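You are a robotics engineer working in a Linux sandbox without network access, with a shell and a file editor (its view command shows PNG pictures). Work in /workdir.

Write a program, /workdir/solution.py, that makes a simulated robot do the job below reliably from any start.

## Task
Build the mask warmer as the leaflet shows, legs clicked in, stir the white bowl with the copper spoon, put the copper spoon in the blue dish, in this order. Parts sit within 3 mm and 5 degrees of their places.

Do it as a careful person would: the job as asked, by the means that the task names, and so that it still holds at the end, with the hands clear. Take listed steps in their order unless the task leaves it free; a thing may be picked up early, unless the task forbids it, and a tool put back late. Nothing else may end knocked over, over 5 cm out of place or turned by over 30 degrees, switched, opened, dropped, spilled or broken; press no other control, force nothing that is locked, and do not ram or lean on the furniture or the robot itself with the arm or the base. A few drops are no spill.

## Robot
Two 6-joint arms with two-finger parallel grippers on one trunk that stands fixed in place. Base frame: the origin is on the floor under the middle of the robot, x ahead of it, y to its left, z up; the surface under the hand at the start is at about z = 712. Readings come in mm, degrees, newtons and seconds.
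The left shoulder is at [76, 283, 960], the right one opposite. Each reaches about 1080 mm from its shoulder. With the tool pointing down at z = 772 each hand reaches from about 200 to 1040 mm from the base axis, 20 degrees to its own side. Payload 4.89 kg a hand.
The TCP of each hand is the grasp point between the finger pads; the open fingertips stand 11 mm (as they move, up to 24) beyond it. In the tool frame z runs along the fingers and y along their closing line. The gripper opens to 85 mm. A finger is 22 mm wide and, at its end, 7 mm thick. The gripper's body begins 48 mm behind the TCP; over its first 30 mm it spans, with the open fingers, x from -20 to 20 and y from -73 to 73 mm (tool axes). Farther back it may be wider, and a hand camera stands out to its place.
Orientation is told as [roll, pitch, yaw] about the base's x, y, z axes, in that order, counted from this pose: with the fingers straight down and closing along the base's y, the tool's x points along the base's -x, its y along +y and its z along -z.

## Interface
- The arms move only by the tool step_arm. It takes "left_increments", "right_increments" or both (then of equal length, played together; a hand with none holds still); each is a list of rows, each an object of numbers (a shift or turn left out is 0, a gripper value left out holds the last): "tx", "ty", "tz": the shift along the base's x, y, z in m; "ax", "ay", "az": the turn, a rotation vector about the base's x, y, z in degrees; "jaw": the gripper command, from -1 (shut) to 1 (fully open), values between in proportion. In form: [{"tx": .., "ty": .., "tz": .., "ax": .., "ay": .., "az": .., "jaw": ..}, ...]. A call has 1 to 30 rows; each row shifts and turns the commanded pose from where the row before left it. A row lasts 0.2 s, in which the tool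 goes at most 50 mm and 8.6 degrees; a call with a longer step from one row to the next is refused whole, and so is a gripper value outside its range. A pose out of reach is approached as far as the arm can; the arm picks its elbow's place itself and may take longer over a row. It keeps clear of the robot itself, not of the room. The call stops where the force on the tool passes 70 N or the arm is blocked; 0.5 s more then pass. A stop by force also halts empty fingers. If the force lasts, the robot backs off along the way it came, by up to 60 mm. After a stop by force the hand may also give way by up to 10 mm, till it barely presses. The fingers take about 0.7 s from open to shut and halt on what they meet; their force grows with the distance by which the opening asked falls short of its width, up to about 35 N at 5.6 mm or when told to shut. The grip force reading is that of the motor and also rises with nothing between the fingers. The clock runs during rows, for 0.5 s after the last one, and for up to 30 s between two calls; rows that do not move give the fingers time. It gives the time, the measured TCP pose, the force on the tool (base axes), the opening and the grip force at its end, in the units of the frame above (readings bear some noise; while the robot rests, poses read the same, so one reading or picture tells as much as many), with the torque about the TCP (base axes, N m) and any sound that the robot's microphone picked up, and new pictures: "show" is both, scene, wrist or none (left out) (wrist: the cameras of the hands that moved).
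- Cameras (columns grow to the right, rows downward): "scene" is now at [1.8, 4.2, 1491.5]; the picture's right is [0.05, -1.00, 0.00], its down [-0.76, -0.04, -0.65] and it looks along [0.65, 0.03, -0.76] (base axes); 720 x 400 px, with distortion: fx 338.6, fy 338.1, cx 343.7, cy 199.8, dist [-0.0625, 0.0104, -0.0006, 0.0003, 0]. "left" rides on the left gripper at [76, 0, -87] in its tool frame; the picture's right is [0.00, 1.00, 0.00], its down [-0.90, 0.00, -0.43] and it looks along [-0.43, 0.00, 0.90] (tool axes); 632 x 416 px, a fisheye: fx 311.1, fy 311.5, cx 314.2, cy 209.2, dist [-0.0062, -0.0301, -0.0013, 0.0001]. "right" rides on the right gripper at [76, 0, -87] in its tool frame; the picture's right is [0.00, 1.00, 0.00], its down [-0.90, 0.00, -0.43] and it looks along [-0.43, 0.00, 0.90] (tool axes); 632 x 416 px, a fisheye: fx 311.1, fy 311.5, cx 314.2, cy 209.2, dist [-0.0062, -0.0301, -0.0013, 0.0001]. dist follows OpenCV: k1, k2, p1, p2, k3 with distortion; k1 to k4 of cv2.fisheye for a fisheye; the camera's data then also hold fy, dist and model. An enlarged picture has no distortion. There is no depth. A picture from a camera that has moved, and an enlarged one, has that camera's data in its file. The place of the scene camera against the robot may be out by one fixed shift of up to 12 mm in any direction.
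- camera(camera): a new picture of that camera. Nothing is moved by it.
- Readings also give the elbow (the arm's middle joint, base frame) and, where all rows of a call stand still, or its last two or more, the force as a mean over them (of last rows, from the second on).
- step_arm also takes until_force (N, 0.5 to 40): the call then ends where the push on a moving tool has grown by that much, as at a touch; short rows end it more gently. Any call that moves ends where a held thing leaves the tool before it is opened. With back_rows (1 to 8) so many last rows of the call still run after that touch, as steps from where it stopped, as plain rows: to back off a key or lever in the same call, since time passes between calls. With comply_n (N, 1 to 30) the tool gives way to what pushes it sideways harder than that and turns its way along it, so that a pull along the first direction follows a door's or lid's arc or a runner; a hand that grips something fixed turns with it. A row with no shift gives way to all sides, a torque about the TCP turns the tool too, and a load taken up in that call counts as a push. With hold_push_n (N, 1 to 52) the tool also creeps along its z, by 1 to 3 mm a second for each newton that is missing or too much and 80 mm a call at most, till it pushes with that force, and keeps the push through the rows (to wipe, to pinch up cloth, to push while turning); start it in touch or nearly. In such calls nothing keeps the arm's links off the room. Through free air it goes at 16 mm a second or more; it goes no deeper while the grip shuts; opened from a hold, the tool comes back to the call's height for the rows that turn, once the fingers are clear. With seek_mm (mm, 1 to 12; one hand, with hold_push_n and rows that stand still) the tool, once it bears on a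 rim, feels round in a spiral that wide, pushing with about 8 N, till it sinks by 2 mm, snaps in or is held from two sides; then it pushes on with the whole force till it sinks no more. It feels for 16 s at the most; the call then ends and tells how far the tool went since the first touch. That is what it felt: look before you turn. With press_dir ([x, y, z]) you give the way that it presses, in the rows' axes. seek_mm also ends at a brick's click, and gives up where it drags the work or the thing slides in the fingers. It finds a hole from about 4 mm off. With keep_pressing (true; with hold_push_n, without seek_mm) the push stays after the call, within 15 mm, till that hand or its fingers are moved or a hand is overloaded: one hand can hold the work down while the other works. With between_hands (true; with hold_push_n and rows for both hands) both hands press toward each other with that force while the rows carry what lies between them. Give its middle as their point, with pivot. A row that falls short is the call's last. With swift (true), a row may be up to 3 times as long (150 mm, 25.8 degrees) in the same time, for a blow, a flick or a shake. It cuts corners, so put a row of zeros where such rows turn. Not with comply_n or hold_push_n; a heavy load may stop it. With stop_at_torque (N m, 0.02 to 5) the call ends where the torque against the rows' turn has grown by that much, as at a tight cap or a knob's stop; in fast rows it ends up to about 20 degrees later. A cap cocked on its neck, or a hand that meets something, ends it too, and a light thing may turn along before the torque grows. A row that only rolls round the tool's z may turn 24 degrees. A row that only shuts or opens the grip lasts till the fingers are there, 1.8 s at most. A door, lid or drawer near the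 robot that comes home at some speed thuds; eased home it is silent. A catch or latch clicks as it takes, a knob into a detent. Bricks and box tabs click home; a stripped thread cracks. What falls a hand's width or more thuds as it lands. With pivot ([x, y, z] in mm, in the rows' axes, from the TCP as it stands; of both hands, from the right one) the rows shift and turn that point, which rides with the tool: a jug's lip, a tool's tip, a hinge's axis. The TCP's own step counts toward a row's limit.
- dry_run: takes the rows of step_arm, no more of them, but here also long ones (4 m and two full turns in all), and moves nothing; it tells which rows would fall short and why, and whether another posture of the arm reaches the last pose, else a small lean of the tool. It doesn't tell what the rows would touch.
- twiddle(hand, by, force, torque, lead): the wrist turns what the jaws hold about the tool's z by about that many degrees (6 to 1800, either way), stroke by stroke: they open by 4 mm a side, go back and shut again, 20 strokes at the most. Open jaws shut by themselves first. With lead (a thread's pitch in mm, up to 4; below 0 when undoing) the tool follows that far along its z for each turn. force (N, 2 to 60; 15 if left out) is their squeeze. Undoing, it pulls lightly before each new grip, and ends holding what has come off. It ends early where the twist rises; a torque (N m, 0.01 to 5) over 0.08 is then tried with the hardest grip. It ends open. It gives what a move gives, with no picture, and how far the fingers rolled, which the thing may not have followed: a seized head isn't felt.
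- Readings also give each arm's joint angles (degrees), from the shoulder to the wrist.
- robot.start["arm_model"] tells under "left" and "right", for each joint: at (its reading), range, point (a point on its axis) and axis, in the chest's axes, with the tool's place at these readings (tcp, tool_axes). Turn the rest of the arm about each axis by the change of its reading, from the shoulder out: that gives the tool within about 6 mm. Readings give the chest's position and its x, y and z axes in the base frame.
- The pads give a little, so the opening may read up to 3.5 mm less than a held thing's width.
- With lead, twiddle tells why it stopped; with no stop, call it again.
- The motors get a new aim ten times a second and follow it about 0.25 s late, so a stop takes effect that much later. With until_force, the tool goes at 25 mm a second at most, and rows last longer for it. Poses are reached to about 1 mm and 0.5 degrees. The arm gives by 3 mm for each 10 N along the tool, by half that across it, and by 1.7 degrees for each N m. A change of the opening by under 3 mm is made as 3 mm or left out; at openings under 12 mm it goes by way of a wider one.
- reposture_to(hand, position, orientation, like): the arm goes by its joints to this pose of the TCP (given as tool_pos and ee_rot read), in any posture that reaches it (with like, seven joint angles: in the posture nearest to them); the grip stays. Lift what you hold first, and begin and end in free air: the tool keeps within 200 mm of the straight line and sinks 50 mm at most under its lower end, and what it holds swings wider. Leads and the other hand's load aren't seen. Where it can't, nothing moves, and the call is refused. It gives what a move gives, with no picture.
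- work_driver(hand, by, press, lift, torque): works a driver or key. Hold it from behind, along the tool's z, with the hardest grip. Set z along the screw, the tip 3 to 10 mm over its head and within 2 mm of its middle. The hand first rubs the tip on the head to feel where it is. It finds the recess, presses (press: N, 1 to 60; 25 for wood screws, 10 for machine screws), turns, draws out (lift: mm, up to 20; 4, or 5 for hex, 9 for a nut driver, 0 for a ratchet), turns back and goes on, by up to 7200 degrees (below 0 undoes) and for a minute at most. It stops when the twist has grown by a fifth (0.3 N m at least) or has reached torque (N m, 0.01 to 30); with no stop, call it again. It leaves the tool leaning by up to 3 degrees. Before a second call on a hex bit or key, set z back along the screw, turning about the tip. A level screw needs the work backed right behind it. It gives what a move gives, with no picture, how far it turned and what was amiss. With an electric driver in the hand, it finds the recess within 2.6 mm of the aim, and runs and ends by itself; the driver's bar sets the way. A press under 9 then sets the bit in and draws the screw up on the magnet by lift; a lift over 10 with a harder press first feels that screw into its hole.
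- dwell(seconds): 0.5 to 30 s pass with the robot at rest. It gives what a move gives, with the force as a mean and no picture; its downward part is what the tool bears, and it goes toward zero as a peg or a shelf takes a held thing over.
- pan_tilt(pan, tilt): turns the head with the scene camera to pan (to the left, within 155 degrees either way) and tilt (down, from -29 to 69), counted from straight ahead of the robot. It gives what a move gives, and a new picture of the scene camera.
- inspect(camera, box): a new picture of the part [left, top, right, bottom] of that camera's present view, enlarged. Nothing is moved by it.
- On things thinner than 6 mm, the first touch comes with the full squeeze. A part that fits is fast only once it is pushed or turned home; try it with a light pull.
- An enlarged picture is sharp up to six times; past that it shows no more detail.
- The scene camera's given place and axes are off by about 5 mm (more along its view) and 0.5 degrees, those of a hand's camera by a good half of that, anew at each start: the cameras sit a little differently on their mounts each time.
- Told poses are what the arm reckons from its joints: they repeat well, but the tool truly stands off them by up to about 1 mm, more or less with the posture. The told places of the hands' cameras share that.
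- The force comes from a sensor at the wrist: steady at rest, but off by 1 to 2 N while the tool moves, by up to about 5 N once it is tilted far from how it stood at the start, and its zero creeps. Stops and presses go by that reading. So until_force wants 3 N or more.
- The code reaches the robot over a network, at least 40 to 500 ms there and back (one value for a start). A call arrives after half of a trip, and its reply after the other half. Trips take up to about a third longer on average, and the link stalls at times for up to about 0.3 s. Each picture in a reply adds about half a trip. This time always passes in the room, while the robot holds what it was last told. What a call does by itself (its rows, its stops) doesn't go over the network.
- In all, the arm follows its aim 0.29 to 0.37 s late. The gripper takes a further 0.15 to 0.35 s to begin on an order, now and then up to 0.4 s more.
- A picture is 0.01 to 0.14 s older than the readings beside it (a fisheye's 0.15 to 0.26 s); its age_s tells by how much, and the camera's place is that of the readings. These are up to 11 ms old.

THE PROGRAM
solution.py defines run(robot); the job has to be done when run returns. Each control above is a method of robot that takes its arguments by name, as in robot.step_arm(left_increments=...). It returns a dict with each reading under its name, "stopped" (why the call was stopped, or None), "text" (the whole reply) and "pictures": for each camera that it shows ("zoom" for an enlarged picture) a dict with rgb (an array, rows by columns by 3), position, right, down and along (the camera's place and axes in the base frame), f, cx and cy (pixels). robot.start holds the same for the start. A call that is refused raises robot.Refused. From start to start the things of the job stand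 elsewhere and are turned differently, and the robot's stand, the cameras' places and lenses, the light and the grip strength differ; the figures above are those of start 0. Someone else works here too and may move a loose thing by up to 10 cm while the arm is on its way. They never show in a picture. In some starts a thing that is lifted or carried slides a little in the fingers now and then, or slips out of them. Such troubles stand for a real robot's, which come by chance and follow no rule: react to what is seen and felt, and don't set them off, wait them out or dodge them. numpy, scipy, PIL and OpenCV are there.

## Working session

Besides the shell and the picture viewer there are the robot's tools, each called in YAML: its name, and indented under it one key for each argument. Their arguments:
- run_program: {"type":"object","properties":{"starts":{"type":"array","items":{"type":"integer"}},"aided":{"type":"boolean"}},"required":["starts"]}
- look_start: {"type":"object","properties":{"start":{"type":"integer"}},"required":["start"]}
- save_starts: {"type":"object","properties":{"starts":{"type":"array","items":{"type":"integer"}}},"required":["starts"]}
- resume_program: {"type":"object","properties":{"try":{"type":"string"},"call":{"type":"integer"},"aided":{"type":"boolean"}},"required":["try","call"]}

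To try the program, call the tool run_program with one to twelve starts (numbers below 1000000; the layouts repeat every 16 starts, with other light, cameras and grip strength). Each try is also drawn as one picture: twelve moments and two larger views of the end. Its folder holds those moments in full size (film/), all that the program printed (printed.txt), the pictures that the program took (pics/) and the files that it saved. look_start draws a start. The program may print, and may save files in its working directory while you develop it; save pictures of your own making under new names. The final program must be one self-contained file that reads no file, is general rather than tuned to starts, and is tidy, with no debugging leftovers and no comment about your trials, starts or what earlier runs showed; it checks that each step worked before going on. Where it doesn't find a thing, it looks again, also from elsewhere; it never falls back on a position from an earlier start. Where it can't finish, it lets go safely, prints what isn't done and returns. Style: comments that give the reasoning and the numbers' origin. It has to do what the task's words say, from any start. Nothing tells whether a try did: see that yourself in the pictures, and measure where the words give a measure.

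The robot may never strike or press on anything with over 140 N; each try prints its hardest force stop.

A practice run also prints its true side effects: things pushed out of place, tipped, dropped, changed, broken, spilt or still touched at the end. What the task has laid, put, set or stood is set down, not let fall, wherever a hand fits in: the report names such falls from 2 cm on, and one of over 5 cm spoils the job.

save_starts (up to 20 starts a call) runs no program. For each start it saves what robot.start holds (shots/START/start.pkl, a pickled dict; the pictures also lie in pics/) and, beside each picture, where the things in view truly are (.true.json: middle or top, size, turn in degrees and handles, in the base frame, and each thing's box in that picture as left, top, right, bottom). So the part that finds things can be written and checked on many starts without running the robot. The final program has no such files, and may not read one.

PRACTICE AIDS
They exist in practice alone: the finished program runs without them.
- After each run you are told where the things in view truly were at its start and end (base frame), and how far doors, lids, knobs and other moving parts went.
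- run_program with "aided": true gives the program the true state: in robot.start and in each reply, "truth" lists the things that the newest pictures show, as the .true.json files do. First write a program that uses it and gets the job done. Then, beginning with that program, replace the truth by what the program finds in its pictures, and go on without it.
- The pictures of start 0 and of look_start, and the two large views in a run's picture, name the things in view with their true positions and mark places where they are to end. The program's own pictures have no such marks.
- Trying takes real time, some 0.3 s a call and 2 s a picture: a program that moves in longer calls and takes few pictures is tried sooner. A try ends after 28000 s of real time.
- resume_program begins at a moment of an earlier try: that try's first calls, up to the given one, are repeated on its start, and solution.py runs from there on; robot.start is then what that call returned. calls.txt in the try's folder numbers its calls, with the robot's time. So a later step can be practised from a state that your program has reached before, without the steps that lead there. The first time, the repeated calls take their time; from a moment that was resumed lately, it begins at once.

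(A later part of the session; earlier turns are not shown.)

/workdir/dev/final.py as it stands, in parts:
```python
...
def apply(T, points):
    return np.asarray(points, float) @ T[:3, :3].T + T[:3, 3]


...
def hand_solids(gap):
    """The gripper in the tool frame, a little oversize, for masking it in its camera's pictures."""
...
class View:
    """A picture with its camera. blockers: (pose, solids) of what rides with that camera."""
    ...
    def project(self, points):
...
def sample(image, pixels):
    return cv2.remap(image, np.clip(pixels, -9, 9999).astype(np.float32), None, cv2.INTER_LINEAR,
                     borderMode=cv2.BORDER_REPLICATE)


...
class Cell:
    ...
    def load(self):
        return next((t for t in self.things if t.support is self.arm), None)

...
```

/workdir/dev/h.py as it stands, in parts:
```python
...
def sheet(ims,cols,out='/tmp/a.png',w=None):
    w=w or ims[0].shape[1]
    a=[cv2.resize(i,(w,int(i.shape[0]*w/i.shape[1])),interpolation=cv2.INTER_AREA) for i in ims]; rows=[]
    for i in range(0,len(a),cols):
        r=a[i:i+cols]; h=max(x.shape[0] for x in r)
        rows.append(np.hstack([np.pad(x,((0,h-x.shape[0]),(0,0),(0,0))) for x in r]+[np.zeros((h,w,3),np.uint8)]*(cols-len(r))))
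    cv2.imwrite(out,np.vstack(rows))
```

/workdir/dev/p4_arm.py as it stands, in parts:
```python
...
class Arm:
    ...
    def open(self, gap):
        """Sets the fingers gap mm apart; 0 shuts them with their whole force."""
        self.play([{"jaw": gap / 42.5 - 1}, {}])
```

```bash
cd /workdir/dev; cat p4_arm.py p5_world.py
```

```text
# ------------------------------------------------------------------ the arm

DOWN = np.diag([-1.0, 1.0, -1.0])
# From arm_model: where the left arm's first two axes cross.
SHOULDER = np.array([60.0, 420.0, 960.0])


class Trouble(Exception):
    """A step did not go as it should."""


def tool(yaw, lean=(0, 0)):
    """The tool's axes: leant about its own level x and y, and then turned about the vertical."""
    return turn(yaw * UP) @ turn((*lean, 0)) @ DOWN


def posture(T):
    """For the left tool at T: the arm's direction, the span from its shoulder to its wrist, and
    the last joint's angle. The lengths are those of arm_model."""
    wrist = T[:3, 3] - 242 * T[:3, 2] - SHOULDER
    azimuth = np.arctan2(wrist[1], wrist[0]) + np.arcsin(min(1, 134 / norm(wrist[:2])))
    side = np.array([-np.sin(azimuth), np.cos(azimuth), 0])
    link = np.cross(T[:3, 2], side)
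    link /= norm(link)
    roll = heading((-link @ T[:3, 0], -link @ T[:3, 1]))
    return np.degrees(azimuth), norm(wrist + 134 * side - 100 * link), roll


def within_reach(T, margin=22):
    """The arm is straight at 817 mm and its last joint ends at 175 degrees; both get a margin."""
    _, span, roll = posture(T)
    return span < 817 - margin and abs(roll) < 169


def drawn_in(T):
    """T, shifted toward the shoulder if the arm would have to be all but straight for it."""
    azimuth, span, _ = posture(T)
    return pose(turn(azimuth * UP) @ (min(0, 1.1 * (807 - span)), 0, 0)) @ T


def route(start, goal, step):
    """Poses from start to goal that begin and end gently, no more than step mm and 7 degrees apart.
    Yaw and lean change apart from each other, so a level load stays level, and the yaw goes the
    way round that the last joint can follow."""
    ends = []
    for T in (start, goal):
        _, _, z, w = Rotation.from_matrix(T[:3, :3] @ DOWN).as_quat()
        azimuth, _, roll = posture(T)
        yaw = azimuth + roll + wrap(2 * heading((w, z)) - azimuth - roll)
        ends.append(np.array([*T[:3, 3], yaw, *turn_vector(turn(-yaw * UP) @ T[:3, :3] @ DOWN)[:2]]))
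    change = ends[1] - ends[0]
    count = int(1.5 * max(norm(change[:3]) / step, norm(change[3:]) / 7)) + 1
    shares = np.arange(1, count + 1) / count
    return [pose(p[:3], tool(p[3], p[4:])) for p in ends[0] + np.outer(shares ** 2 * (3 - 2 * shares), change)]


class Arm:
    def __init__(self, robot, side):
        self.robot, self.side, self.reply = robot, side, robot.start

    @property
    def pose(self):
        R = Rotation.from_euler("xyz", self.reply[f"{self.side}_ee_rot"], degrees=True).as_matrix()
        return pose(self.reply[f"{self.side}_tool_pos"], R @ DOWN)

    @property
    def gap(self):
        return self.reply[f"{self.side}_grip_width"]

    def play(self, rows, **options):
        """Plays the rows and tells why they were stopped, if they were."""
        for first in range(0, len(rows), 30):
            self.reply = self.robot.step_arm(**{f"{self.side}_increments": rows[first:first + 30]}, **options)
            if self.reply["stopped"]:
                break
        return self.reply["stopped"]

    def rows(self, poses):
        """Rows are counted from the measured pose, which also makes up for sag and backlash."""
        steps = [(*(b[:3, 3] - a[:3, 3]) / 1000, *turn_vector(b[:3, :3] @ a[:3, :3].T))
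                 for a, b in itertools.pairwise([self.pose, *poses])]
        return [dict(zip(("tx", "ty", "tz", "ax", "ay", "az"), map(float, step))) for step in steps]

    def follow(self, poses):
        """Goes through free air. The still rows let the arm come to rest for a picture."""
        for _ in range(2):
            stopped = self.play(self.rows(poses) + [{}, {}])
            if stopped:
                raise Trouble(stopped)
            if norm(self.pose[:3, 3] - poses[-1][:3, 3]) < 3:
                return
            poses = route(self.pose, poses[-1], 15)
        raise Trouble("the arm fell short of its aim")

    def move(self, goal, step=40):
        self.follow(route(self.pose, goal, step))

    def lower(self, goal, step, force):
        """Goes straight to goal at step mm a row, and tells whether a touch ended that early."""
        change = goal[:3, 3] - self.pose[:3, 3]
        count = int(norm(change) / step) + 1
        poses = [pose(self.pose[:3, 3] + change * (k + 1) / count, self.pose[:3, :3]) for k in range(count)]
        return bool(self.play(self.rows(poses) + [{}], until_force=force))

    def push(self, force, **options):
        """Pushes straight down, and tells whether something was heard to snap in."""
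        self.play([{}] * 6, hold_push_n=force, press_dir=[0, 0, -1], **options)
        return "heard: snap" in self.reply["text"]

    def ease_off(self):
        """Takes back a push, which leaves the aim about half a millimetre too deep for each newton."""
        for _ in range(3):
            force = self.reply[f"{self.side}_ft_force"][2]
            if force > 2.5:
                self.play([{"tz": force * 0.48 / 2000}] * 2 + [{}, {}])

    def open(self, gap):
        """Sets the fingers gap mm apart; 0 shuts them with their whole force."""
        self.play([{"jaw": gap / 42.5 - 1}, {}])


# ------------------------------------------------------------------ what stands where

# Beside the robot and high up, where the arms hide nothing of the table from the head.
PARK = {"left": (450, 540, 1150), "right": (330, -620, 1150)}


class Thing:
    """A thing's pose is kept relative to what carries it (another thing, the arm, or None for the
    table), so that it goes along when that moves."""

    def __init__(self, shape, T, support=None):
        self.shape = shape
        self.put(T, support)

    def put(self, T, support):
        self.support, self.local = support, inv(support.pose) @ T if support else T

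    @property
    def pose(self):
        return self.support.pose @ self.local if self.support else self.local

    @property
    def middle(self):
        return apply(self.pose, self.shape.height / 2 * UP)

    @property
    def top(self):
        return apply(self.pose, self.shape.points)[:, 2].max()

    def seen_at(self, T):
        """Takes over a pose from a picture: of the turns that look alike, the nearest to the old one."""
        turned = heading((inv(self.pose) @ T)[:, 0])
        alike = turned - wrap(turned, self.shape.period) if self.shape.period else turned
        self.put(T @ flat(0, 0, 0, -alike), self.support)


class Cell:
    """The arm, the cameras and all that is known about the things on the table."""

    def __init__(self, robot):
        self.robot, self.arm = robot, Arm(robot, "left")
        self.things, self.table = [], TABLE
        self.lens = View(robot.start["pictures"]["left"])
        self.mount = inv(self.arm.pose) @ self.lens.camera
        self.mount_error, self.calibrated = np.zeros(6), False

    @property
    def load(self):
        return next((t for t in self.things if t.support is self.arm), None)

    def solids(self, but=()):
        return [(t.pose, t.shape.solids) for t in self.things if t not in but]

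    # -------------------------------------------------------------- moving

    def bulk(self, gap):
        """Points that outline the hand and its load, in the tool frame."""
        load = [apply(self.load.local, self.load.shape.points)] if self.load else []
        return np.vstack([hand_points(gap), *load])

    def clear(self, T, gap, but):
        """Whether the hand can come straight down to T without meeting the table or a thing."""
        points = apply(T, hand_points(gap))
        return points[:, 2].min() > self.table - 5 and not any(
            solid.crossed(apply(inv(P), points), np.tile(200 * P[2, :3] + 1e-7, (len(points), 1))).any()
            for P, solids in self.solids(but) for solid in solids)

    def safe_height(self, T):
        """The height of the TCP at which the hand and its load pass 18 mm over the things near T.
        The table's other odds and ends are not known; they get 35 mm."""
        points = apply(T, self.bulk(self.arm.gap)[::7])
        tops = [t.top for t in self.things if t is not self.load
                and norm(points[:, :2] - t.pose[:2, 3], axis=1).min() < t.shape.radius + 30]
        return max([self.table + 35, *tops]) + 18 + T[2, 3] - points[:, 2].min()

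    def travel(self, goal):
        """Goes up, across and down to goal, no higher than it takes to clear the things on the way."""
        step = 40 if not self.load else 22 if self.load.shape is BOWL else 32
        start = self.arm.pose
        height = max(self.safe_height(T) for T in [start, *route(start, goal, 40)])
        stops = [start, *(raised(T, max(0, height - T[2, 3])) for T in (start, goal)), goal]
        self.arm.follow([drawn_in(T) for a, b in itertools.pairwise(stops) for T in route(a, b, step)])

    # -------------------------------------------------------------- seeing

    def aimed(self, picture=None, hand=None):
        """A view of the hand's camera, put right by the mount's error. Without a picture it only
        tells what would be seen."""
        hand = self.arm.pose if hand is None else hand
        view = View(picture or self.lens.picture, [(hand, hand_solids(self.arm.gap))])
        told = view.camera if picture else hand @ self.mount
        view.camera = nudged(told, (self.mount_error.reshape(2, 3) @ hand[:3, :3].T).ravel())
        return view

    def look(self, point, radius):
        """A picture of all within radius of a point: enlarged, unless that needs the whole view."""
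        view = self.aimed()
        size = np.array(view.picture["rgb"].shape[1::-1])
        half = max(55, int(radius / view.pixel(point)))
        if half > 140:
            return self.aimed(self.robot.camera(camera="left")["pictures"]["left"])
        x, y = np.clip(view.project(point), half, size - half).astype(int).tolist()
        reply = self.robot.inspect(camera="left", box=[x - half, y - half, x + half, y + half])
        return self.aimed(reply["pictures"]["zoom"])

    def overview(self):
        """The table from the head, with the arm out of the way, in four enlarged quarters."""
        self.travel(pose(PARK["left"], self.arm.pose[:3, :3] if self.load else tool(0)))
        whole = View(self.robot.start["pictures"]["scene"])
        pixels = whole.project([(x, y, self.table) for x in (270, 700, 1150) for y in (-520, 0, 560)])
        size = whole.picture["rgb"].shape[1::-1]
        xs, ys = np.linspace(np.clip(pixels.min(0), 0, size), np.clip(pixels.max(0), 0, size), 3).T.astype(int)
        boxes = [[int(v) for v in (xs[i], ys[j], xs[i + 1], ys[j + 1])] for i in (0, 1) for j in (0, 1)]
        return View(stitched([self.robot.inspect(camera="scene", box=b)["pictures"]["zoom"] for b in boxes]))

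    def guesses(self, overview, shape):
        """Where the overview suggests that a thing stands, the likeliest place first."""
        found = search(overview, shape, np.array([700, 0, self.table]), 480, 2.5 if shape.period else 2, 8)
        # The head's camera may be a centimetre off, so the match is judged with the height left free.
        freedom = [*on_table(shape), (0, 0, 8, 0, 0, 0)]
        merits = [score * agreement(overview, shape, fit(overview, shape, T, freedom))[0] for score, T in found]
        return [found[i][1] for i in np.argsort(merits)[::-1]]

    def viewpoint(self, point, distance, roll=0):
        """A pose of the hand that shows the point from that distance, leaning no more than the
        reach asks for. With a load the point is looked at beside it, and only the spoon may lean."""
        azimuth = posture(pose(point, DOWN))[0]
        if self.load and self.load.shape is not SPOON:
            sight = (-0.1, -np.clip(self.load.local[1, 3] / 130, -0.4, 0.4), 0.92)
            level = turn(heading(self.load.pose[:, 0]) * UP) @ self.load.local[:3, :3].T
            options = [turn(yaw * UP) @ level for yaw in sorted(range(-180, 180, 20), key=abs)]
        else:
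            sight = (-0.25, 0.25, 0.93) if self.load else (-0.37, 0, 0.93)
            options = [turn(turn(azimuth * UP) @ (0, -lean, 0)) @ tool(azimuth + roll) for lean in range(0, 50, 5)]
        for R in options:
            T = pose(point - R @ (distance * np.array(sight) + self.mount[:3, 3]), R)
            T = raised(T, max(0, self.safe_height(T) - T[2, 3]))
            if within_reach(T):
                return T
        raise Trouble("it is out of reach")

    def recognise(self, view, thing, T, freedom, windows=(4, 2, 1, 1)):
        """The thing's pose near T, or None if the picture doesn't bear it out."""
        others = self.solids(but=[thing])
        T = fit(view, thing.shape, T, freedom, others, windows)
        share, count = agreement(view, thing.shape, T, others)
        return T if count >= 25 and share > 0.5 else None

    def confirm(self, thing):
        """Checks from here that a thing stands about where it was, and notes its exact place."""
        view = self.look(thing.middle, thing.shape.radius + 25)
        T = self.recognise(view, thing, thing.pose, on_table(thing.shape, 5))
        if T is not None:
            thing.seen_at(T)
        return T is not None

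    def spot(self, thing, point, reach):
        """Looks for a thing within reach of a point, and notes where it stands."""
        shape = thing.shape
        middle = point + shape.height / 2 * UP
        self.travel(self.viewpoint(middle, 270 + reach / 2))
        view = self.look(middle, shape.radius + reach + 15)
        for _, guess in search(view, shape, point, reach, 1.25 + reach / 200):
            # A camera that is off along its view shows things too high or too low.
            T = self.recognise(view, thing, guess, [*on_table(shape), (0, 0, 0 if self.calibrated else 6, 0, 0, 0)])
            # Colours are told against the table, so they only count for what stands on it.
            if T is not None and (thing.support or colour_share(view, shape, T) > 0.12):
                thing.seen_at(raised(T, point[2] - T[2, 3]))
                return True
        return False

    def locate(self, thing):
        """Finds a thing: where it was last seen, then as far around as someone may have moved it,
        then wherever a new overview suggests."""
        if not self.load:
            self.arm.open(85)
        if thing.support:
            self.locate(thing.support)
            if self.confirm(thing) or self.spot(thing, thing.pose[:3, 3], 20):
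                return
            thing.put(flat(*thing.pose[:2, 3], self.table), None)
        last = thing.pose[:3, 3]
        if self.spot(thing, last, 35) or self.spot(thing, last, 140):
            return
        for guess in self.guesses(self.overview(), thing.shape)[:3]:
            if self.spot(thing, guess[:3, 3], 60):
                return
        raise Trouble(f"the {thing.shape.name} was not found")

    def calibrate(self, base):
        """The hand's camera sits up to 7 mm off its told place, mostly along its view. Seen with the
        hand turned three ways, the base is in one place only for the right error of the mount."""
        self.mount_error = np.zeros(6)
        shots = []
        for roll in (-90, 0, 90):
            middle = apply(base.pose, (0, 0, BASE.height))
            self.travel(self.viewpoint(middle, 260, roll))
            view = self.look(middle, 120)
            T = search(view, BASE, base.pose[:3, 3], 30, 1.5, 1)[0][1]
            T = self.recognise(view, base, T, np.diag([10, 10, 6, 0.4, 0.4, 3]), (6, 4, 2, 1, 1))
            if T is None:
                raise Trouble("the base was not where it had been")
            base.seen_at(T)
            shots.append((view.picture, self.arm.pose, edge_matches(view, BASE, base.pose, 1)))
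            base.seen_at(flat(*T[:2, 3], self.table, heading(T[:, 0])))

        def residuals(x):
            self.mount_error = x[:6] * (2, 2, 5, 0.3, 0.3, 0.3)
            T = nudged(base.pose, x[6:] @ on_table(BASE))
            return np.concatenate([x, *(misses(self.aimed(p, hand), T, m) / 8 for p, hand, m in shots)])

        x = least_squares(residuals, np.zeros(9), loss="soft_l1").x
        if np.percentile(8 * abs(residuals(x)), 80) > 2:
            raise Trouble("the base moved while it was measured")
        base.seen_at(nudged(base.pose, x[6:] @ on_table(BASE)))
        self.calibrated = True

    def feel_table(self, base):
        """One view can't tell a height from the camera's error along its view, so the shut
        fingertips touch the top of the base, between its recess and its edge."""
        spot = apply(base.pose, (50, 0, BASE.height))
        goal = pose(spot + fingertip(0) * UP, tool(posture(pose(spot, DOWN))[0]))
        self.arm.open(0)
        self.travel(raised(goal, 20))
        if not self.arm.lower(raised(goal, -15), 2, 4):
            raise Trouble("the base was not felt")
        step = self.arm.pose[2, 3] - goal[2, 3]
        self.table += step
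        for thing in self.things:
            if not thing.support:
                thing.put(raised(thing.pose, step), None)
        self.arm.move(raised(self.arm.pose, 30))
        self.arm.open(85)
```

```bash
cd /workdir/dev; cat p6_job.py; cat dbg.py
```

```text
# ------------------------------------------------------------------ grips

def pinch(point, yaw, lean, width, depth=0.0):
    """The hand with the middle of its pads, depth behind the fingertips, over a point. It is raised
    with the lean, so that the lowest corner of the open fingertips is at that point's height."""
    R = tool(yaw, lean)
    tip = np.add(point, abs(R[2, :2]) @ (11, 16) * UP) + depth * (R[:, 2] - R[2, 2] * UP)
    return pose(tip - fingertip(width) * R[:, 2], R)


class Hold:
    """How a part is taken: the opening that shows it is held, the opening to come and go with,
    and the hand's poses in the part's frame, each with a cost. With feel, the fingertips go
    down till they touch."""

    def __init__(self, width, gap, grips, feel=False):
        self.width, self.gap, self.grips, self.feel = width, gap, grips, feel


YAWS = range(0, 360, 15)


def round_hold(width, height):
    """Across an upright cylinder, with the fingertips at this height."""
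    return Hold(width, width + 24, [((lean / 12) ** 2, pinch((0, 0, height), yaw, (0, lean), width, 8))
                                    for yaw in YAWS for lean in (0, -10, 10, -20, 20, -30)])


def wall_pinch(radius, z, yaw, lean, depth=0.0):
    """Astride a round wall, on the side of the hand's y that the radius's sign gives."""
    return pinch(turn(yaw * UP) @ (0, radius, z), yaw, lean, 5, depth)


HOLDS = {
    # The fingertips end 3 mm over the base once the cup is in its recess, which is 13 mm deep.
    CUP: round_hold(48, 16),
    # Likewise over the cup's rim, which is 26 mm over its floor.
    CANDLE: round_hold(38, 28.5),
    # Low enough for the whole pad to lie on the leg.
    LEG: round_hold(14, 42),
    # By its ring, away from the corners, where the pins come through. The ring is only 13 mm high,
    # so the fingertips stand on the plate and help to keep it level. It has 16 facets, and the corner
    # between two should lie on the deep side of a leaning pad: that makes the 6 degrees.
    PLATE: Hold(5, 20, [((lean / 10) ** 2, wall_pinch(55.7 * side, 5, yaw + 6 * side * np.sign(lean), (0, lean), 6))
                        for yaw in np.arange(0, 360, 22.5) if yaw % 90 != 45
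                        for side in (-1, 1) for lean in range(-21, 22, 7)], feel=True),
    # By its wall, 24 mm deep. The wall and the lip flare by 13 degrees; with the fingers at that
    # slant the bowl hangs level.
    BOWL: Hold(7, 30, [((lean / 8) ** 2, wall_pinch(53.5 * side, 37.5, yaw, (-13 * side, lean)))
                       for yaw in YAWS for side in (-1, 1) for lean in (0, -10, 10)]),
    # By the edges of its handle, where that is off the table and wide enough not to roll over.
    # Fingers that point toward the spoon's bowl leave less to turn for stirring, and the camera is best on that side, where it
    # sees the tip. Beside the built warmer the hand leans sideways to keep its knuckles off the plate.
    SPOON: Hold(10, 21, [(cost + (side / 7) ** 2 + ((24 - lean) / 6) ** 2,
                           pinch((-30, 0, 0), yaw, (side, way * lean), 10, 6))
                          for cost, yaw, way in ((0, 180, 1), (6, 0, -1))
                          for side in range(-10, 11, 5) for lean in (24, 18, 12, 6)], feel=True),
}


def strain(T):
    """What a pose of the hand costs. With the last joint near 0 the camera is on the robot's
    side, away from the leaflet. Reach is best kept to spare, also for coming down from above."""
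    _, span, roll = posture(raised(T, 90))
    return (roll / 70) ** 2 + (max(0, span - 765) / 15) ** 2 if span < 807 and within_reach(T, 10) else np.inf


def about(T, point, axis):
    """The freedom to turn about an axis through a point, for a shape at T."""
    return np.concatenate([np.cross(np.radians(axis), T[:3, 3] - point), axis])


class Seat:
    """Where a part belongs: the poses that it may have on another thing, into which it sinks by depth."""

    def __init__(self, support, poses, depth):
        self.support, self.poses, self.depth = support, poses, depth


def turns(x, y, z, step=15):
    return [flat(x, y, z, yaw) for yaw in range(0, 360, step)]


# ------------------------------------------------------------------ the job

class NoRoom(Trouble):
    """No grip on a thing is both within reach and clear of the other things."""


class Job(Cell):
    def __init__(self, robot):
        super().__init__(robot)
        self.origin, self.mishaps = None, 0

    def plan(self, thing, seat):
        """The easiest grip on a thing, and the way round in which it is then seated. A thing that
        is in the hand keeps its grip."""
        hold, held = HOLDS[thing.shape], thing is self.load
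        grips = [(0, inv(thing.local))] if held else [
            (cost + strain(thing.pose @ grip), grip) for cost, grip in hold.grips]
        plans = [(cost + strain(seat.support.pose @ local @ grip), grip, local)
                 for cost, grip in grips if cost < np.inf for local in seat.poses]
        for cost, grip, local in sorted(plans, key=lambda p: p[0]):
            if (cost < np.inf and self.clear(seat.support.pose @ local @ grip, hold.gap, [thing, seat.support])
                    and (held or self.clear(thing.pose @ grip, hold.gap, [thing, thing.support]))):
                return grip, local
        raise NoRoom(f"there is no room to handle the {thing.shape.name}")

    def pick(self, thing, seat):
        arm, hold = self.arm, HOLDS[thing.shape]
        self.locate(thing)
        grip, _ = self.plan(thing, seat)
        arm.open(hold.gap)
        lift = thing.top + 15 - apply(thing.pose @ grip, hand_points(hold.gap))[:, 2].min()
        self.travel(raised(thing.pose @ grip, lift))
        if not self.confirm(thing):
            raise Trouble(f"the {thing.shape.name} is no longer there")
        goal = thing.pose @ grip
        arm.move(raised(goal, lift))
        if not arm.lower(raised(goal, 4 if hold.feel else 0), 4, 7) and hold.feel:
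            arm.lower(raised(goal, -4), 1.5, 3.5)
        if abs(arm.pose[2, 3] - goal[2, 3]) > 3:
            raise Trouble(f"the fingers did not get down around the {thing.shape.name}")
        if not self.confirm(thing) or apart(thing.pose @ grip, arm.pose) > 3:
            raise Trouble(f"the {thing.shape.name} is not between the fingers")
        arm.open(0)
        # The pads give, so the opening may read up to 3.5 mm short.
        if not -3.5 < arm.gap - hold.width < 4:
            arm.open(hold.gap)
            raise Trouble(f"the fingers did not shut on the {thing.shape.name}")
        self.origin, self.mishaps = Thing(thing.shape, thing.pose, thing.support), 0
        thing.put(thing.pose, arm)
        # Shutting has drawn it to the middle between the pads.
        thing.local[1, 3] = inv(grip)[1, 3]
        arm.move(raised(arm.pose, 30), 6)
        self.check_load()

    def holding(self):
        return self.load and self.arm.gap > 1.5

    def check_load(self):
        """Measures how the load sits in the fingers, where it may have slid or sagged."""
        thing, hand = self.load, self.arm.pose
        if not self.holding():
            raise Trouble(f"the {thing.shape.name} has slipped out")
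        T, pads = thing.pose, apply(hand, (0, 0, fingertip(self.arm.gap) - 8))
        x, y, z = hand[:3, :3].T
        sag = 3 if thing.shape in (PLATE, BOWL, SPOON) else 0.5
        freedom = [(*(size * axis), 0, 0, 0) for size, axis in ((0.6, x), (0.5, y), (2, UP))]
        freedom += [about(T, pads, axis) for axis in (sag * x, 3 * y, 0.4 * sag * z)]
        view = self.look(thing.middle, thing.shape.radius + thing.shape.height / 2)
        T = self.recognise(view, thing, wide_fit(view, thing.shape, T, freedom), freedom, (1,))
        if T is None:
            raise Trouble(f"the {thing.shape.name} is not in the fingers as it was taken")
        print('   in hand', thing.shape.name, (T[:3,3]-thing.pose[:3,3]).round(1), turn_vector(T@inv(thing.pose))@hand[:3,:3], 'w', self.arm.gap) #DBG
        thing.put(T, self.arm)

    def bring(self, support, local, clearance):
        """Carries the load over a place given in the support's frame, that far above all that
        stands there, and measures both from there."""
        for _ in range(4):
            place = support.pose @ local
            top = max(t.top for t in self.things if t is not self.load and apart(t.pose, place) < 80)
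            lift = top + clearance - apply(place, self.load.shape.points)[:, 2].min()
            self.travel(raised(place @ inv(self.load.local), lift))
            if not self.confirm(support):
                self.locate(support)
                continue
            self.check_load()
            if norm(turn_vector(self.load.pose @ inv(support.pose @ local))) < 3:
                return
        raise Trouble(f"the {self.load.shape.name} could not be brought over its place")

    def line_up(self, place, above):
        """Brings the load exactly over a place. The arm's aim goes in steps of a millimetre and
        half a degree, so what the first move leaves is made up in whole millimetres."""
        arm = self.arm
        arm.move(raised(place @ inv(self.load.local), above), 12)
        miss = np.round(0.9 * (place - self.load.pose)[:2, 3])
        if miss.any():
            arm.move(pose((*miss, 0)) @ arm.pose)

    def click_in(self, place):
        """Pushes a leg home. A light push first sinks a foot that is in its hole, which is 11 mm
        deep. Only one that stays high gets the spiral, which from inside would drag the base about."""
        arm = self.arm
        clicked = arm.push(12)
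        if not clicked and self.load.pose[2, 3] - place[2, 3] > 6:
            arm.ease_off()
            clicked = arm.push(30, seek_mm=4)
        for force in (30, 42):
            if not clicked and self.load.pose[2, 3] - place[2, 3] < 6:
                clicked = arm.push(force)
        arm.ease_off()
        if not clicked:
            raise Trouble("the leg did not click")

    def let_go(self, T, support):
        thing = self.load
        self.arm.open(HOLDS[thing.shape].gap)
        thing.put(T, support)
        self.arm.move(raised(self.arm.pose, 45), 20)

    def set_down(self, seat):
        arm, thing = self.arm, self.load
        _, local = self.plan(thing, seat)
        self.bring(seat.support, local, 15)
        place = seat.support.pose @ local
        self.line_up(place, seat.depth + 5)
        arm.lower(raised(arm.pose, place[2, 3] - thing.pose[2, 3] - 3), 2, 4)
        if thing.shape is not LEG and thing.pose[2, 3] - place[2, 3] > 3:
            self.check_load()
        if thing.shape is LEG:
            self.click_in(place)
        elif thing.pose[2, 3] - place[2, 3] > 3:
            arm.push(8, seek_mm=4)
            arm.ease_off()
        if thing.shape is not LEG and thing.pose[2, 3] - place[2, 3] > 3:
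            raise Trouble(f"the {thing.shape.name} did not go into its place")
        self.let_go(place, seat.support)

    def check_seated(self, thing):
        place = thing.pose
        self.arm.open(85)
        self.travel(self.viewpoint(thing.middle, 230))
        view = self.look(thing.middle, thing.shape.radius + 40)
        T = self.recognise(view, thing, place, np.diag([2, 2, 1, 2, 2, 2 if thing.shape.period else 0]))
        if T is None or norm(T[:3, 3] - place[:3, 3]) > 3 or tilt(T) > 4:
            raise Trouble(f"the {thing.shape.name} does not sit in its place")
        thing.seen_at(flat(*T[:2, 3], place[2, 3], heading(T[:, 0])))

    def put(self, thing, seat):
        if not self.load:
            self.pick(thing, seat)
        self.set_down(seat)
        # A leg's click has told that it is home.
        if thing.shape is not LEG:
            self.check_seated(thing)

    def over_oil(self, bowl):
        """Measures the bowl and the spoon, with the camera looking down past the spoon."""
        for _ in range(3):
            self.travel(self.viewpoint(bowl.middle, 280))
            if self.confirm(bowl):
                return self.check_load()
            self.locate(bowl)
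        raise Trouble("the bowl was not seen from above")

    def specks(self, bowl):
        """The share of the oil's surface that is taken up by pale drops that are not mixed in."""
        middle = apply(bowl.pose, (0, 0, 22))
        view = self.look(middle, 70)
        pickle.dump(dict(picture=view.picture,camera=view.camera,hand=self.arm.pose,gap=self.arm.gap,bowl=bowl.pose,spoon=self.load.pose),open(f'oil{self.robot._c}.pkl','wb')) #DBG
        return 0

    def draw_out(self, spoon, warmer):
        """A spoon that lies close along the warmer leaves no room for the knuckles. The hand is
        thinner the other way, so the open fingers go in behind the handle and draw it 45 mm out."""
        away = np.sign(spoon.pose[:3, 1] @ (spoon.middle - warmer.middle))
        options = [spoon.pose @ pinch((-5, -20 * away, 1), yaw, (0, lean), 55)
                   for yaw in (-90, 90) for lean in (-25, 25)]
        options = [T for T in options if strain(T) < np.inf and self.clear(T, 55, [spoon])]
        if not options:
            raise Trouble("there is no room behind the spoon")
        goal = min(options, key=strain)
        self.arm.open(55)
        self.travel(raised(goal, 40))
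        if self.arm.lower(raised(goal, 3), 3, 4):
            raise Trouble("the fingers did not get down behind the spoon")
        self.arm.lower(pose(50 * away * spoon.pose[:3, 1]) @ self.arm.pose, 4, 5)
        spoon.put(pose(45 * away * spoon.pose[:3, 1]) @ spoon.pose, None)

    def stir(self, spoon, bowl, rest):
        arm = self.arm
        if not self.load:
            self.locate(rest.support)
            try:
                self.pick(spoon, rest)
            except NoRoom:
                self.draw_out(spoon, bowl)
                self.pick(spoon, rest)
        self.over_oil(bowl)
        self.specks(bowl) #DBG
        # Nearly upright, all of the spoon goes round the bowl's middle. Its tip is 4 mm over the
        # bowl's floor, which is 6.5 mm thick, so that it doesn't drag and turn in the fingers.
        upright = pose((2, 0, 10.5), turn((0, 82, 0))) @ pose(-SPOON_SIDE[-1] * (1, 0, 1))
        grip, local = self.plan(spoon, Seat(bowl, [T @ upright for T in turns(0, 0, 0)], 0))
        middle = bowl.pose @ local @ grip
        self.travel(raised(middle, 75))
        if arm.lower(middle, 4, 4):
            raise Trouble("the spoon did not get down into the bowl")
        # The bowl's floor is 47 mm in radius and the spoon 33 mm wide, which leaves 4 mm to the wall.
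        rounds = np.arange(1, 20 * 12 + 1) / 12
        radii = 26 * np.clip(2 * np.minimum(rounds, 20 - rounds), 0, 1)
        arm.follow([pose(r * np.array([np.cos(a), np.sin(a), 0])) @ middle for r, a in zip(radii, 2 * np.pi * rounds)])
        arm.move(raised(middle, 75), 12)
        self.over_oil(bowl)
        if self.specks(bowl) > 0.01:
            raise Trouble("the oil is not mixed yet")

    def survey(self):
        Arm(self.robot, "right").move(pose(PARK["right"], tool(-30)))
        overview = self.overview()
        self.things = [Thing(shape, self.guesses(overview, shape)[0])
                       for shape in (BASE, CUP, CANDLE, BLOCK, PLATE, BOWL, SPOON, DISH)]
        block = self.things[3]
        self.things += [Thing(LEG, block.pose @ flat(*slot, 9), block) for slot in SLOTS]

    def measure(self, base):
        self.locate(base)
        self.feel_table(base)
        self.calibrate(base)

    def put_back(self):
        """Sets the load down by feel where it was taken from."""
        goal = self.origin.pose @ inv(self.load.local)
        self.travel(raised(goal, 40))
        self.arm.lower(raised(goal, -15), 2, 4)
        self.let_go(self.origin.pose, self.origin.support)

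    def recover(self):
        """Gets the hand back into free air after a trouble. A grip that has failed twice is given up."""
        self.arm.ease_off()
        if self.load:
            self.arm.open(0)
        if self.load and not self.holding():
            thing = self.load
            if apart(thing.pose, self.origin.pose) < 20:
                thing.put(self.origin.pose, self.origin.support)
            else:
                thing.put(flat(*thing.pose[:2, 3], self.table), None)
        self.arm.move(raised(self.arm.pose, np.clip(self.safe_height(self.arm.pose) - self.arm.pose[2, 3], 0, 100)), 10)
        self.mishaps += 1
        if self.load and self.mishaps >= 2:
            self.put_back()

    def attempt(self, task, step):
        """Tries a step till it works, and tells whether it did."""
        for tries in range(7):
            try:
                if tries:
                    self.recover()
                step()
                return True
            except (Trouble, self.robot.Refused) as trouble:
                print(f"Trouble ({task}): {trouble}")
        return False

    def put_leg(self, legs, base, socket):
        leg = self.load or min((leg for leg in legs if leg.support is not base),
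                               key=lambda leg: norm(leg.pose[:3, 3] - SHOULDER))
        self.put(leg, Seat(base, turns(*socket, 9.5), 11))

    def steps(self):
        """The job, in its order. The seats' heights and depths follow from the parts' sizes."""
        base, cup, candle, _, plate, bowl, spoon, dish, *legs = self.things
        rest = Seat(dish, turns(0, 0, 3, 180), 12)
        # The far legs go in first, so that the hand need not reach over the others.
        sockets = sorted(SOCKETS, key=lambda s: -norm(apply(base.pose, (*s, 0)) - SHOULDER))
        return [("measure the base", lambda: self.measure(base)),
                ("set the cup in the base", lambda: self.put(cup, Seat(base, turns(0, 0, 7), 13))),
                ("set the candle in the cup", lambda: self.put(candle, Seat(cup, turns(0, 0, 4), 26))),
                *((f"click in leg {n}", functools.partial(self.put_leg, legs, base, socket))
                  for n, socket in enumerate(sockets, 1)),
                ("lay the plate on the legs", lambda: self.put(plate, Seat(base, turns(0, 0, 86, 90), 12))),
                ("set the bowl in the ring", lambda: self.put(bowl, Seat(plate, turns(0, 0, 5), 14))),
                ("stir the bowl", lambda: self.stir(spoon, bowl, rest)),
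                ("lay the spoon in the dish", lambda: self.put(spoon, rest)),
                ("check that the warmer still stands", lambda: self.check_seated(bowl))]

    def withdraw(self):
        if self.load:
            self.put_back()
        self.travel(pose(PARK["left"], tool(0)))


def run(robot):
    job = Job(robot)
    if not job.attempt("survey the table", job.survey):
        print("Not done: the whole job.")
        return
    steps = job.steps()
    while steps and job.attempt(*steps[0]):
        steps.pop(0)
    job.attempt("take the hand away", job.withdraw)
    print("Not done: " + "; ".join(task for task, _ in steps) + "." if steps else "The job is done.")


# ===== development only
import time, os, pickle, traceback
_J=[None]; _n=[0]; _log=[]
def _t(): return f"[{_J[0].robot._t:.0f}s c{_J[0].robot._c}]"
def _p(T): return f"({T[0,3]:.1f},{T[1,3]:.1f},{T[2,3]:.1f} y{heading(T[:,0]):.1f} t{tilt(T):.1f})"
def _draw(v,sh,T,others):
    im=np.uint8(v.picture['rgb'])[...,::-1].copy()
    m=edge_matches(v,sh,T,1.0,others)
    if len(m[0]):
        px=v.project(apply(T,m[0])); ok=m[3]&(abs(((px-m[1])*m[2]).sum(1))<max(1.2,.5/v.pixel(T[:3,3])))
        for p,k in zip(px,ok): cv2.circle(im,tuple(np.int32(p*4)),4,(0,255,0) if k else (255,0,255),-1,cv2.LINE_AA,2)
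    return im
_rec=Cell.recognise
def _recognise(self,view,thing,T,freedom,*a,**k):
    import sys
    who=sys._getframe(1).f_code.co_name
    r=_rec(self,view,thing,T,freedom,*a,**k); others=self.solids(but=[thing])
    F=r if r is not None else fit(view,thing.shape,T,freedom,others)
    sh,c=agreement(view,thing.shape,F,others); _n[0]+=1
    print(_t(),f"#{_n[0]} {who} {thing.shape.name} {'ok' if r is not None else 'NO'} {_p(F)} d={(F[:3,3]-T[:3,3]).round(1)} r={turn_vector(F@inv(T)).round(1)} ag={sh:.2f}/{c} col={colour_share(view,thing.shape,F,others):.2f}")
    cv2.imwrite(f"ov{_n[0]:03d}.jpg",_draw(view,thing.shape,F,others))
    pickle.dump(dict(picture=dict(view.picture,rgb=cv2.imencode('.jpg',np.uint8(view.picture['rgb']),[1,97])[1]),camera=view.camera,hand=self.arm.pose,gap=self.arm.gap,name=thing.shape.name,T=T,F=F,freedom=np.array(freedom,float),things=[(t.shape.name,t.pose) for t in self.things if t is not thing]),open(f"rec{_n[0]:03d}.pkl",'wb'))
    return r
Cell.recognise=_recognise
_init=Trouble.__init__
def _tinit(self,*a): _init(self,*a); print(_t(),'TROUBLE',str(a[0])[:330])
Trouble.__init__=_tinit
def _wrap(cls,name,after):
    f=getattr(cls,name)
    def g(self,*a,**k):
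        r=f(self,*a,**k); print(_t(),name,after(self,r,*a)); return r
    setattr(cls,name,g)
_wrap(Cell,'calibrate',lambda s,r,*a:(s.mount_error.round(2),_p(a[0].pose)))
_wrap(Cell,'feel_table',lambda s,r,*a:round(s.table,2))
_wrap(Job,'plan',lambda s,r,th,su,*a:(th.shape.name,'pick',np.round(posture(th.pose@r[0])),'lean',round(180-tilt(th.pose@r[0])),'place',np.round(posture(su.support.pose@r[1]@r[0]))))
_wrap(Job,'line_up',lambda s,r,pl,*a:(s.load.pose[:3,3]-pl[:3,3]).round(2))
_wrap(Arm,'lower',lambda s,r,g,*a:(r,(s.pose[:3,3]-g[:3,3]).round(1),s.reply['left_ft_force'],_p(_J[0].load.pose) if _J[0].load else ''))
_wrap(Arm,'ease_off',lambda s,r:(s.reply['left_tool_pos'],s.reply['left_ft_force']))
class _Robot:
    def __init__(s,r): s._r=r; s._t=0; s._c=0; s.start=r.start; s.Refused=r.Refused
    def __getattr__(s,n):
        f=getattr(s._r,n)
        def g(**k):
            r=f(**k); s._c+=1; s._t=r.get('time_s',s._t)
            if n=='step_arm':
                ex=[l[:260] for l in r['text'].split('\n') if not l.startswith(('left','right','time_s','chest','head pan','truth')) and 'the force on the tool changed' not in l and l.strip()]
                rows=k.get('left_increments',[{}])
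                if ex or 'hold_push_n' in k or rows[0].get('jaw')==-1: print(_t(),'   ',r['left_tool_pos'],'w',r['left_grip_width'],'g',r['left_grip_force'],'F',r['left_ft_force'],ex)
            return r
        return g
_jinit=Job.__init__
def _ji(self,robot): _J[0]=self; _jinit(self,robot)
Job.__init__=_ji
_run=run
def run(robot):
    import sys,io,contextlib
    np.set_printoptions(suppress=True,precision=1,linewidth=200)
    t0=time.process_time(); out=io.StringIO()
    with contextlib.redirect_stdout(out):
        try: _run(_Robot(robot))
        except Exception: print(traceback.format_exc()[-900:])
    open('log.txt','w').write(out.getvalue())
    L=out.getvalue().strip().split('\n')
    print('cpu',round(time.process_time()-t0),[l.replace('TROUBLE ','')[:75] for l in L if 'TROUBLE' in l][:7],'|',L[-1][:100])
```

```bash
cd /workdir/dev; cat h.py; cat lg.sh; cat t6.py; ls /workdir /workdir/runs 2>/dev/null | head -120
```

```text
import pickle,glob,json,time,sys
for f in ('p1_geom','p2_shapes','p3_vision','p4_arm','p5_world','p6_job'): exec(open(f'/workdir/dev/{f}.py').read())
np.set_printoptions(suppress=True,linewidth=200,precision=2)
SH={s.name:s for s in (BASE,CUP,CANDLE,BLOCK,PLATE,BOWL,SPOON,DISH,LEG)}
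def P(T): return f"({T[0,3]:.1f},{T[1,3]:.1f},{T[2,3]:.1f} y{heading(T[:,0]):.1f} t{tilt(T):.1f})"
def pic(path):
    d=json.load(open(path+'.json')); d['rgb']=cv2.imread(path+'.png')[...,::-1].copy(); return d
def rec(run,n):
    """view, shape, T, freedom, others, hand, gap of a recognise call"""
    d=pickle.load(open(glob.glob(f'/workdir/runs/{run}*/rec{n:03d}.pkl')[0],'rb'))
    d['picture']['rgb']=cv2.imdecode(d['picture']['rgb'],1)
    v=View(d['picture'],[(d['hand'],hand_solids(d['gap']))]); v.camera=d['camera']
    d['view']=v; d['shape']=SH[d['name']]; d['others']=[(T,SH[n].solids) for n,T in d['things']]
    return d
def draw(v,items,scale=1):
    im=cv2.resize(np.uint8(v.picture['rgb'])[...,::-1],None,fx=scale,fy=scale,interpolation=cv2.INTER_CUBIC).copy()
    for sh,T,*o in items:
        o=o[0] if o else ()
        m=edge_matches(v,sh,T,1.0,o)
        if not len(m[0]): continue
        px=v.project(apply(T,m[0])); ok=m[3]&(abs(((px-m[1])*m[2]).sum(1))<max(1.2,.5/v.pixel(T[:3,3])))
        for p,k in zip(px,ok): cv2.circle(im,tuple(np.int32(((p+.5)*scale-.5)*4)),4,(0,255,0) if k else (255,0,255),-1,cv2.LINE_AA,2)
    return im
def sheet(ims,cols,out='/tmp/a.png',w=None):
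    w=w or ims[0].shape[1]
    a=[cv2.resize(i,(w,int(i.shape[0]*w/i.shape[1])),interpolation=cv2.INTER_AREA) for i in ims]; rows=[]
    for i in range(0,len(a),cols):
        r=a[i:i+cols]; h=max(x.shape[0] for x in r)
        rows.append(np.hstack([np.pad(x,((0,h-x.shape[0]),(0,0),(0,0))) for x in r]+[np.zeros((h,w,3),np.uint8)]*(cols-len(r))))
    cv2.imwrite(out,np.vstack(rows))
#!/bin/sh
# lg.sh run start from_call to_call
awk -v a=$3 -v b=$4 '{ if (match($0,/^\[[0-9]+s c[0-9]+\]/)) { s=substr($0,RSTART,RLENGTH); sub(/.* c/,"",s); sub(/\]/,"",s); c=s+0 } if (c>=a && c<=b) print }' /workdir/runs/$1_start$2/log.txt | grep -v "^  File\|~~~\|^    [a-z]\|ease_off" | sed 's/array//g; s/  */ /g' | cut -c1-${5:-190}
exec(open('h.py').read())
LAY=json.load(open('layouts.json'))
class A: gap=9
d=pickle.load(open('/workdir/shots/0/start.pkl','rb'))
class R: start=d
for i,L in enumerate(LAY):
    T={k:flat(v[0],v[1],712,v[2]) for k,v in L.items() if v}
    j=Job(R)
    base=Thing(BASE,T['base']); plate=Thing(PLATE,raised(T['base'],86),base); bowl=Thing(BOWL,raised(T['base'],91),plate)
    spoon=Thing(SPOON,T['spoon']); dish=Thing(DISH,T['dish']); j.things=[base,plate,bowl,spoon,dish]+[Thing(LEG,T['base']@flat(*s,9.5),base) for s in SOCKETS]
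    try: g,seat=j.plan(spoon,Seat(dish,turns(0,0,3,180),12))
    except NoRoom:
        away = np.sign(spoon.pose[:3, 1] @ (spoon.middle - bowl.middle))
        print([(round(strain(T),1),j.clear(T,55,[spoon])) for T in [spoon.pose @ pinch((-5, -20 * away, 1), yaw, (0, lean), 55) for yaw in (-90, 90) for lean in (-25, 25)]])
        spoon.put(pose(45 * away * spoon.pose[:3, 1]) @ spoon.pose, None); g,seat=j.plan(spoon,Seat(dish,turns(0,0,3,180),12))
    spoon.support=j.arm; spoon.local=inv(g)
    V=j.viewpoint(bowl.middle,280); eye=(V@j.mount)[:3,3]-bowl.middle
    print(i,g[:3,2].round(2),np.round(posture(V)),round(180-tilt(V)),eye.round(),round(np.degrees(np.arccos(eye[2]/norm(eye)))))
    up=pose((2,0,10.5),turn((0,82,0)))@pose(-SPOON_SIDE[-1]*(1,0,1))
    _,loc=j.plan(spoon,Seat(bowl,[T@up for T in turns(0,0,0)],0)); M=bowl.pose@loc@g
    print('      stir',np.round(posture(M)),'max on way',round(max(posture(T)[1] for T in route(V,raised(M,75),30))),'dish',np.round(posture(dish.pose@seat@g)))
/workdir:
dev
pics
runs
shots
solution.py
start0

/workdir/runs:
002_start0
003_start0
004_start0
005_start0
006_start0
007_start16
007_start17
007_start18
007_start19
007_start20
007_start21
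007_start22
007_start23
007_start24
007_start25
007_start26
007_start27
008_start16
008_start18
008_start21
008_start22
008_start27
008_start29
009_start21
009_start22
010_start0
011_start0
012_start0
013_start0
014_start0
015_start0
016_start0
017_start0
018_start0
019_start0
020_start0
021_start0
022_start0
023_start0
024_start0
025_start0
026_start0
027_start0
028_start0
029_start0
030_start0
031_start0
032_start0
033_start0
034_start32
034_start37
034_start40
035_start48
035_start53
035_start56
036_start33
036_start34
036_start35
036_start36
036_start38
036_start39
037_start40
```

```bash
cd /workdir/dev; ls ../runs/*/oil*.pkl; cat > t7.py <<'EOF'
exec(open('h.py').read())
ims=[]
for f in sorted(glob.glob('../runs/*/oil*.pkl')):
    d=pickle.load(open(f,'rb'))
    v=View(d['picture'],[(d['hand'],hand_solids(d['gap']))]); v.camera=d['camera']
    t=np.arange(-55,55,0.33); g=np.stack([*np.meshgrid(t,t),0*np.add.outer(t,t)],-1)+apply(d['bowl'],(0,0,22))
    im=sample(np.uint8(d['picture']['rgb']),v.project(g))[...,::-1].copy()
    cv2.putText(im,f[8:].replace('_start','s'),(2,14),0,.45,(0,0,255))
    ims.append(im)
sheet(ims,6,w=260)
EOF
python t7.py
```

```text
../runs/035_start48/oil229.pkl
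../runs/035_start48/oil245.pkl
../runs/035_start53/oil270.pkl
../runs/035_start53/oil286.pkl
../runs/035_start56/oil240.pkl
../runs/036_start33/oil229.pkl
../runs/036_start33/oil245.pkl
../runs/036_start34/oil254.pkl
../runs/036_start34/oil270.pkl
../runs/036_start35/oil231.pkl
../runs/036_start35/oil247.pkl
../runs/036_start38/oil253.pkl
../runs/036_start38/oil269.pkl
../runs/036_start39/oil248.pkl
../runs/036_start39/oil297.pkl
../runs/036_start39/oil313.pkl
```

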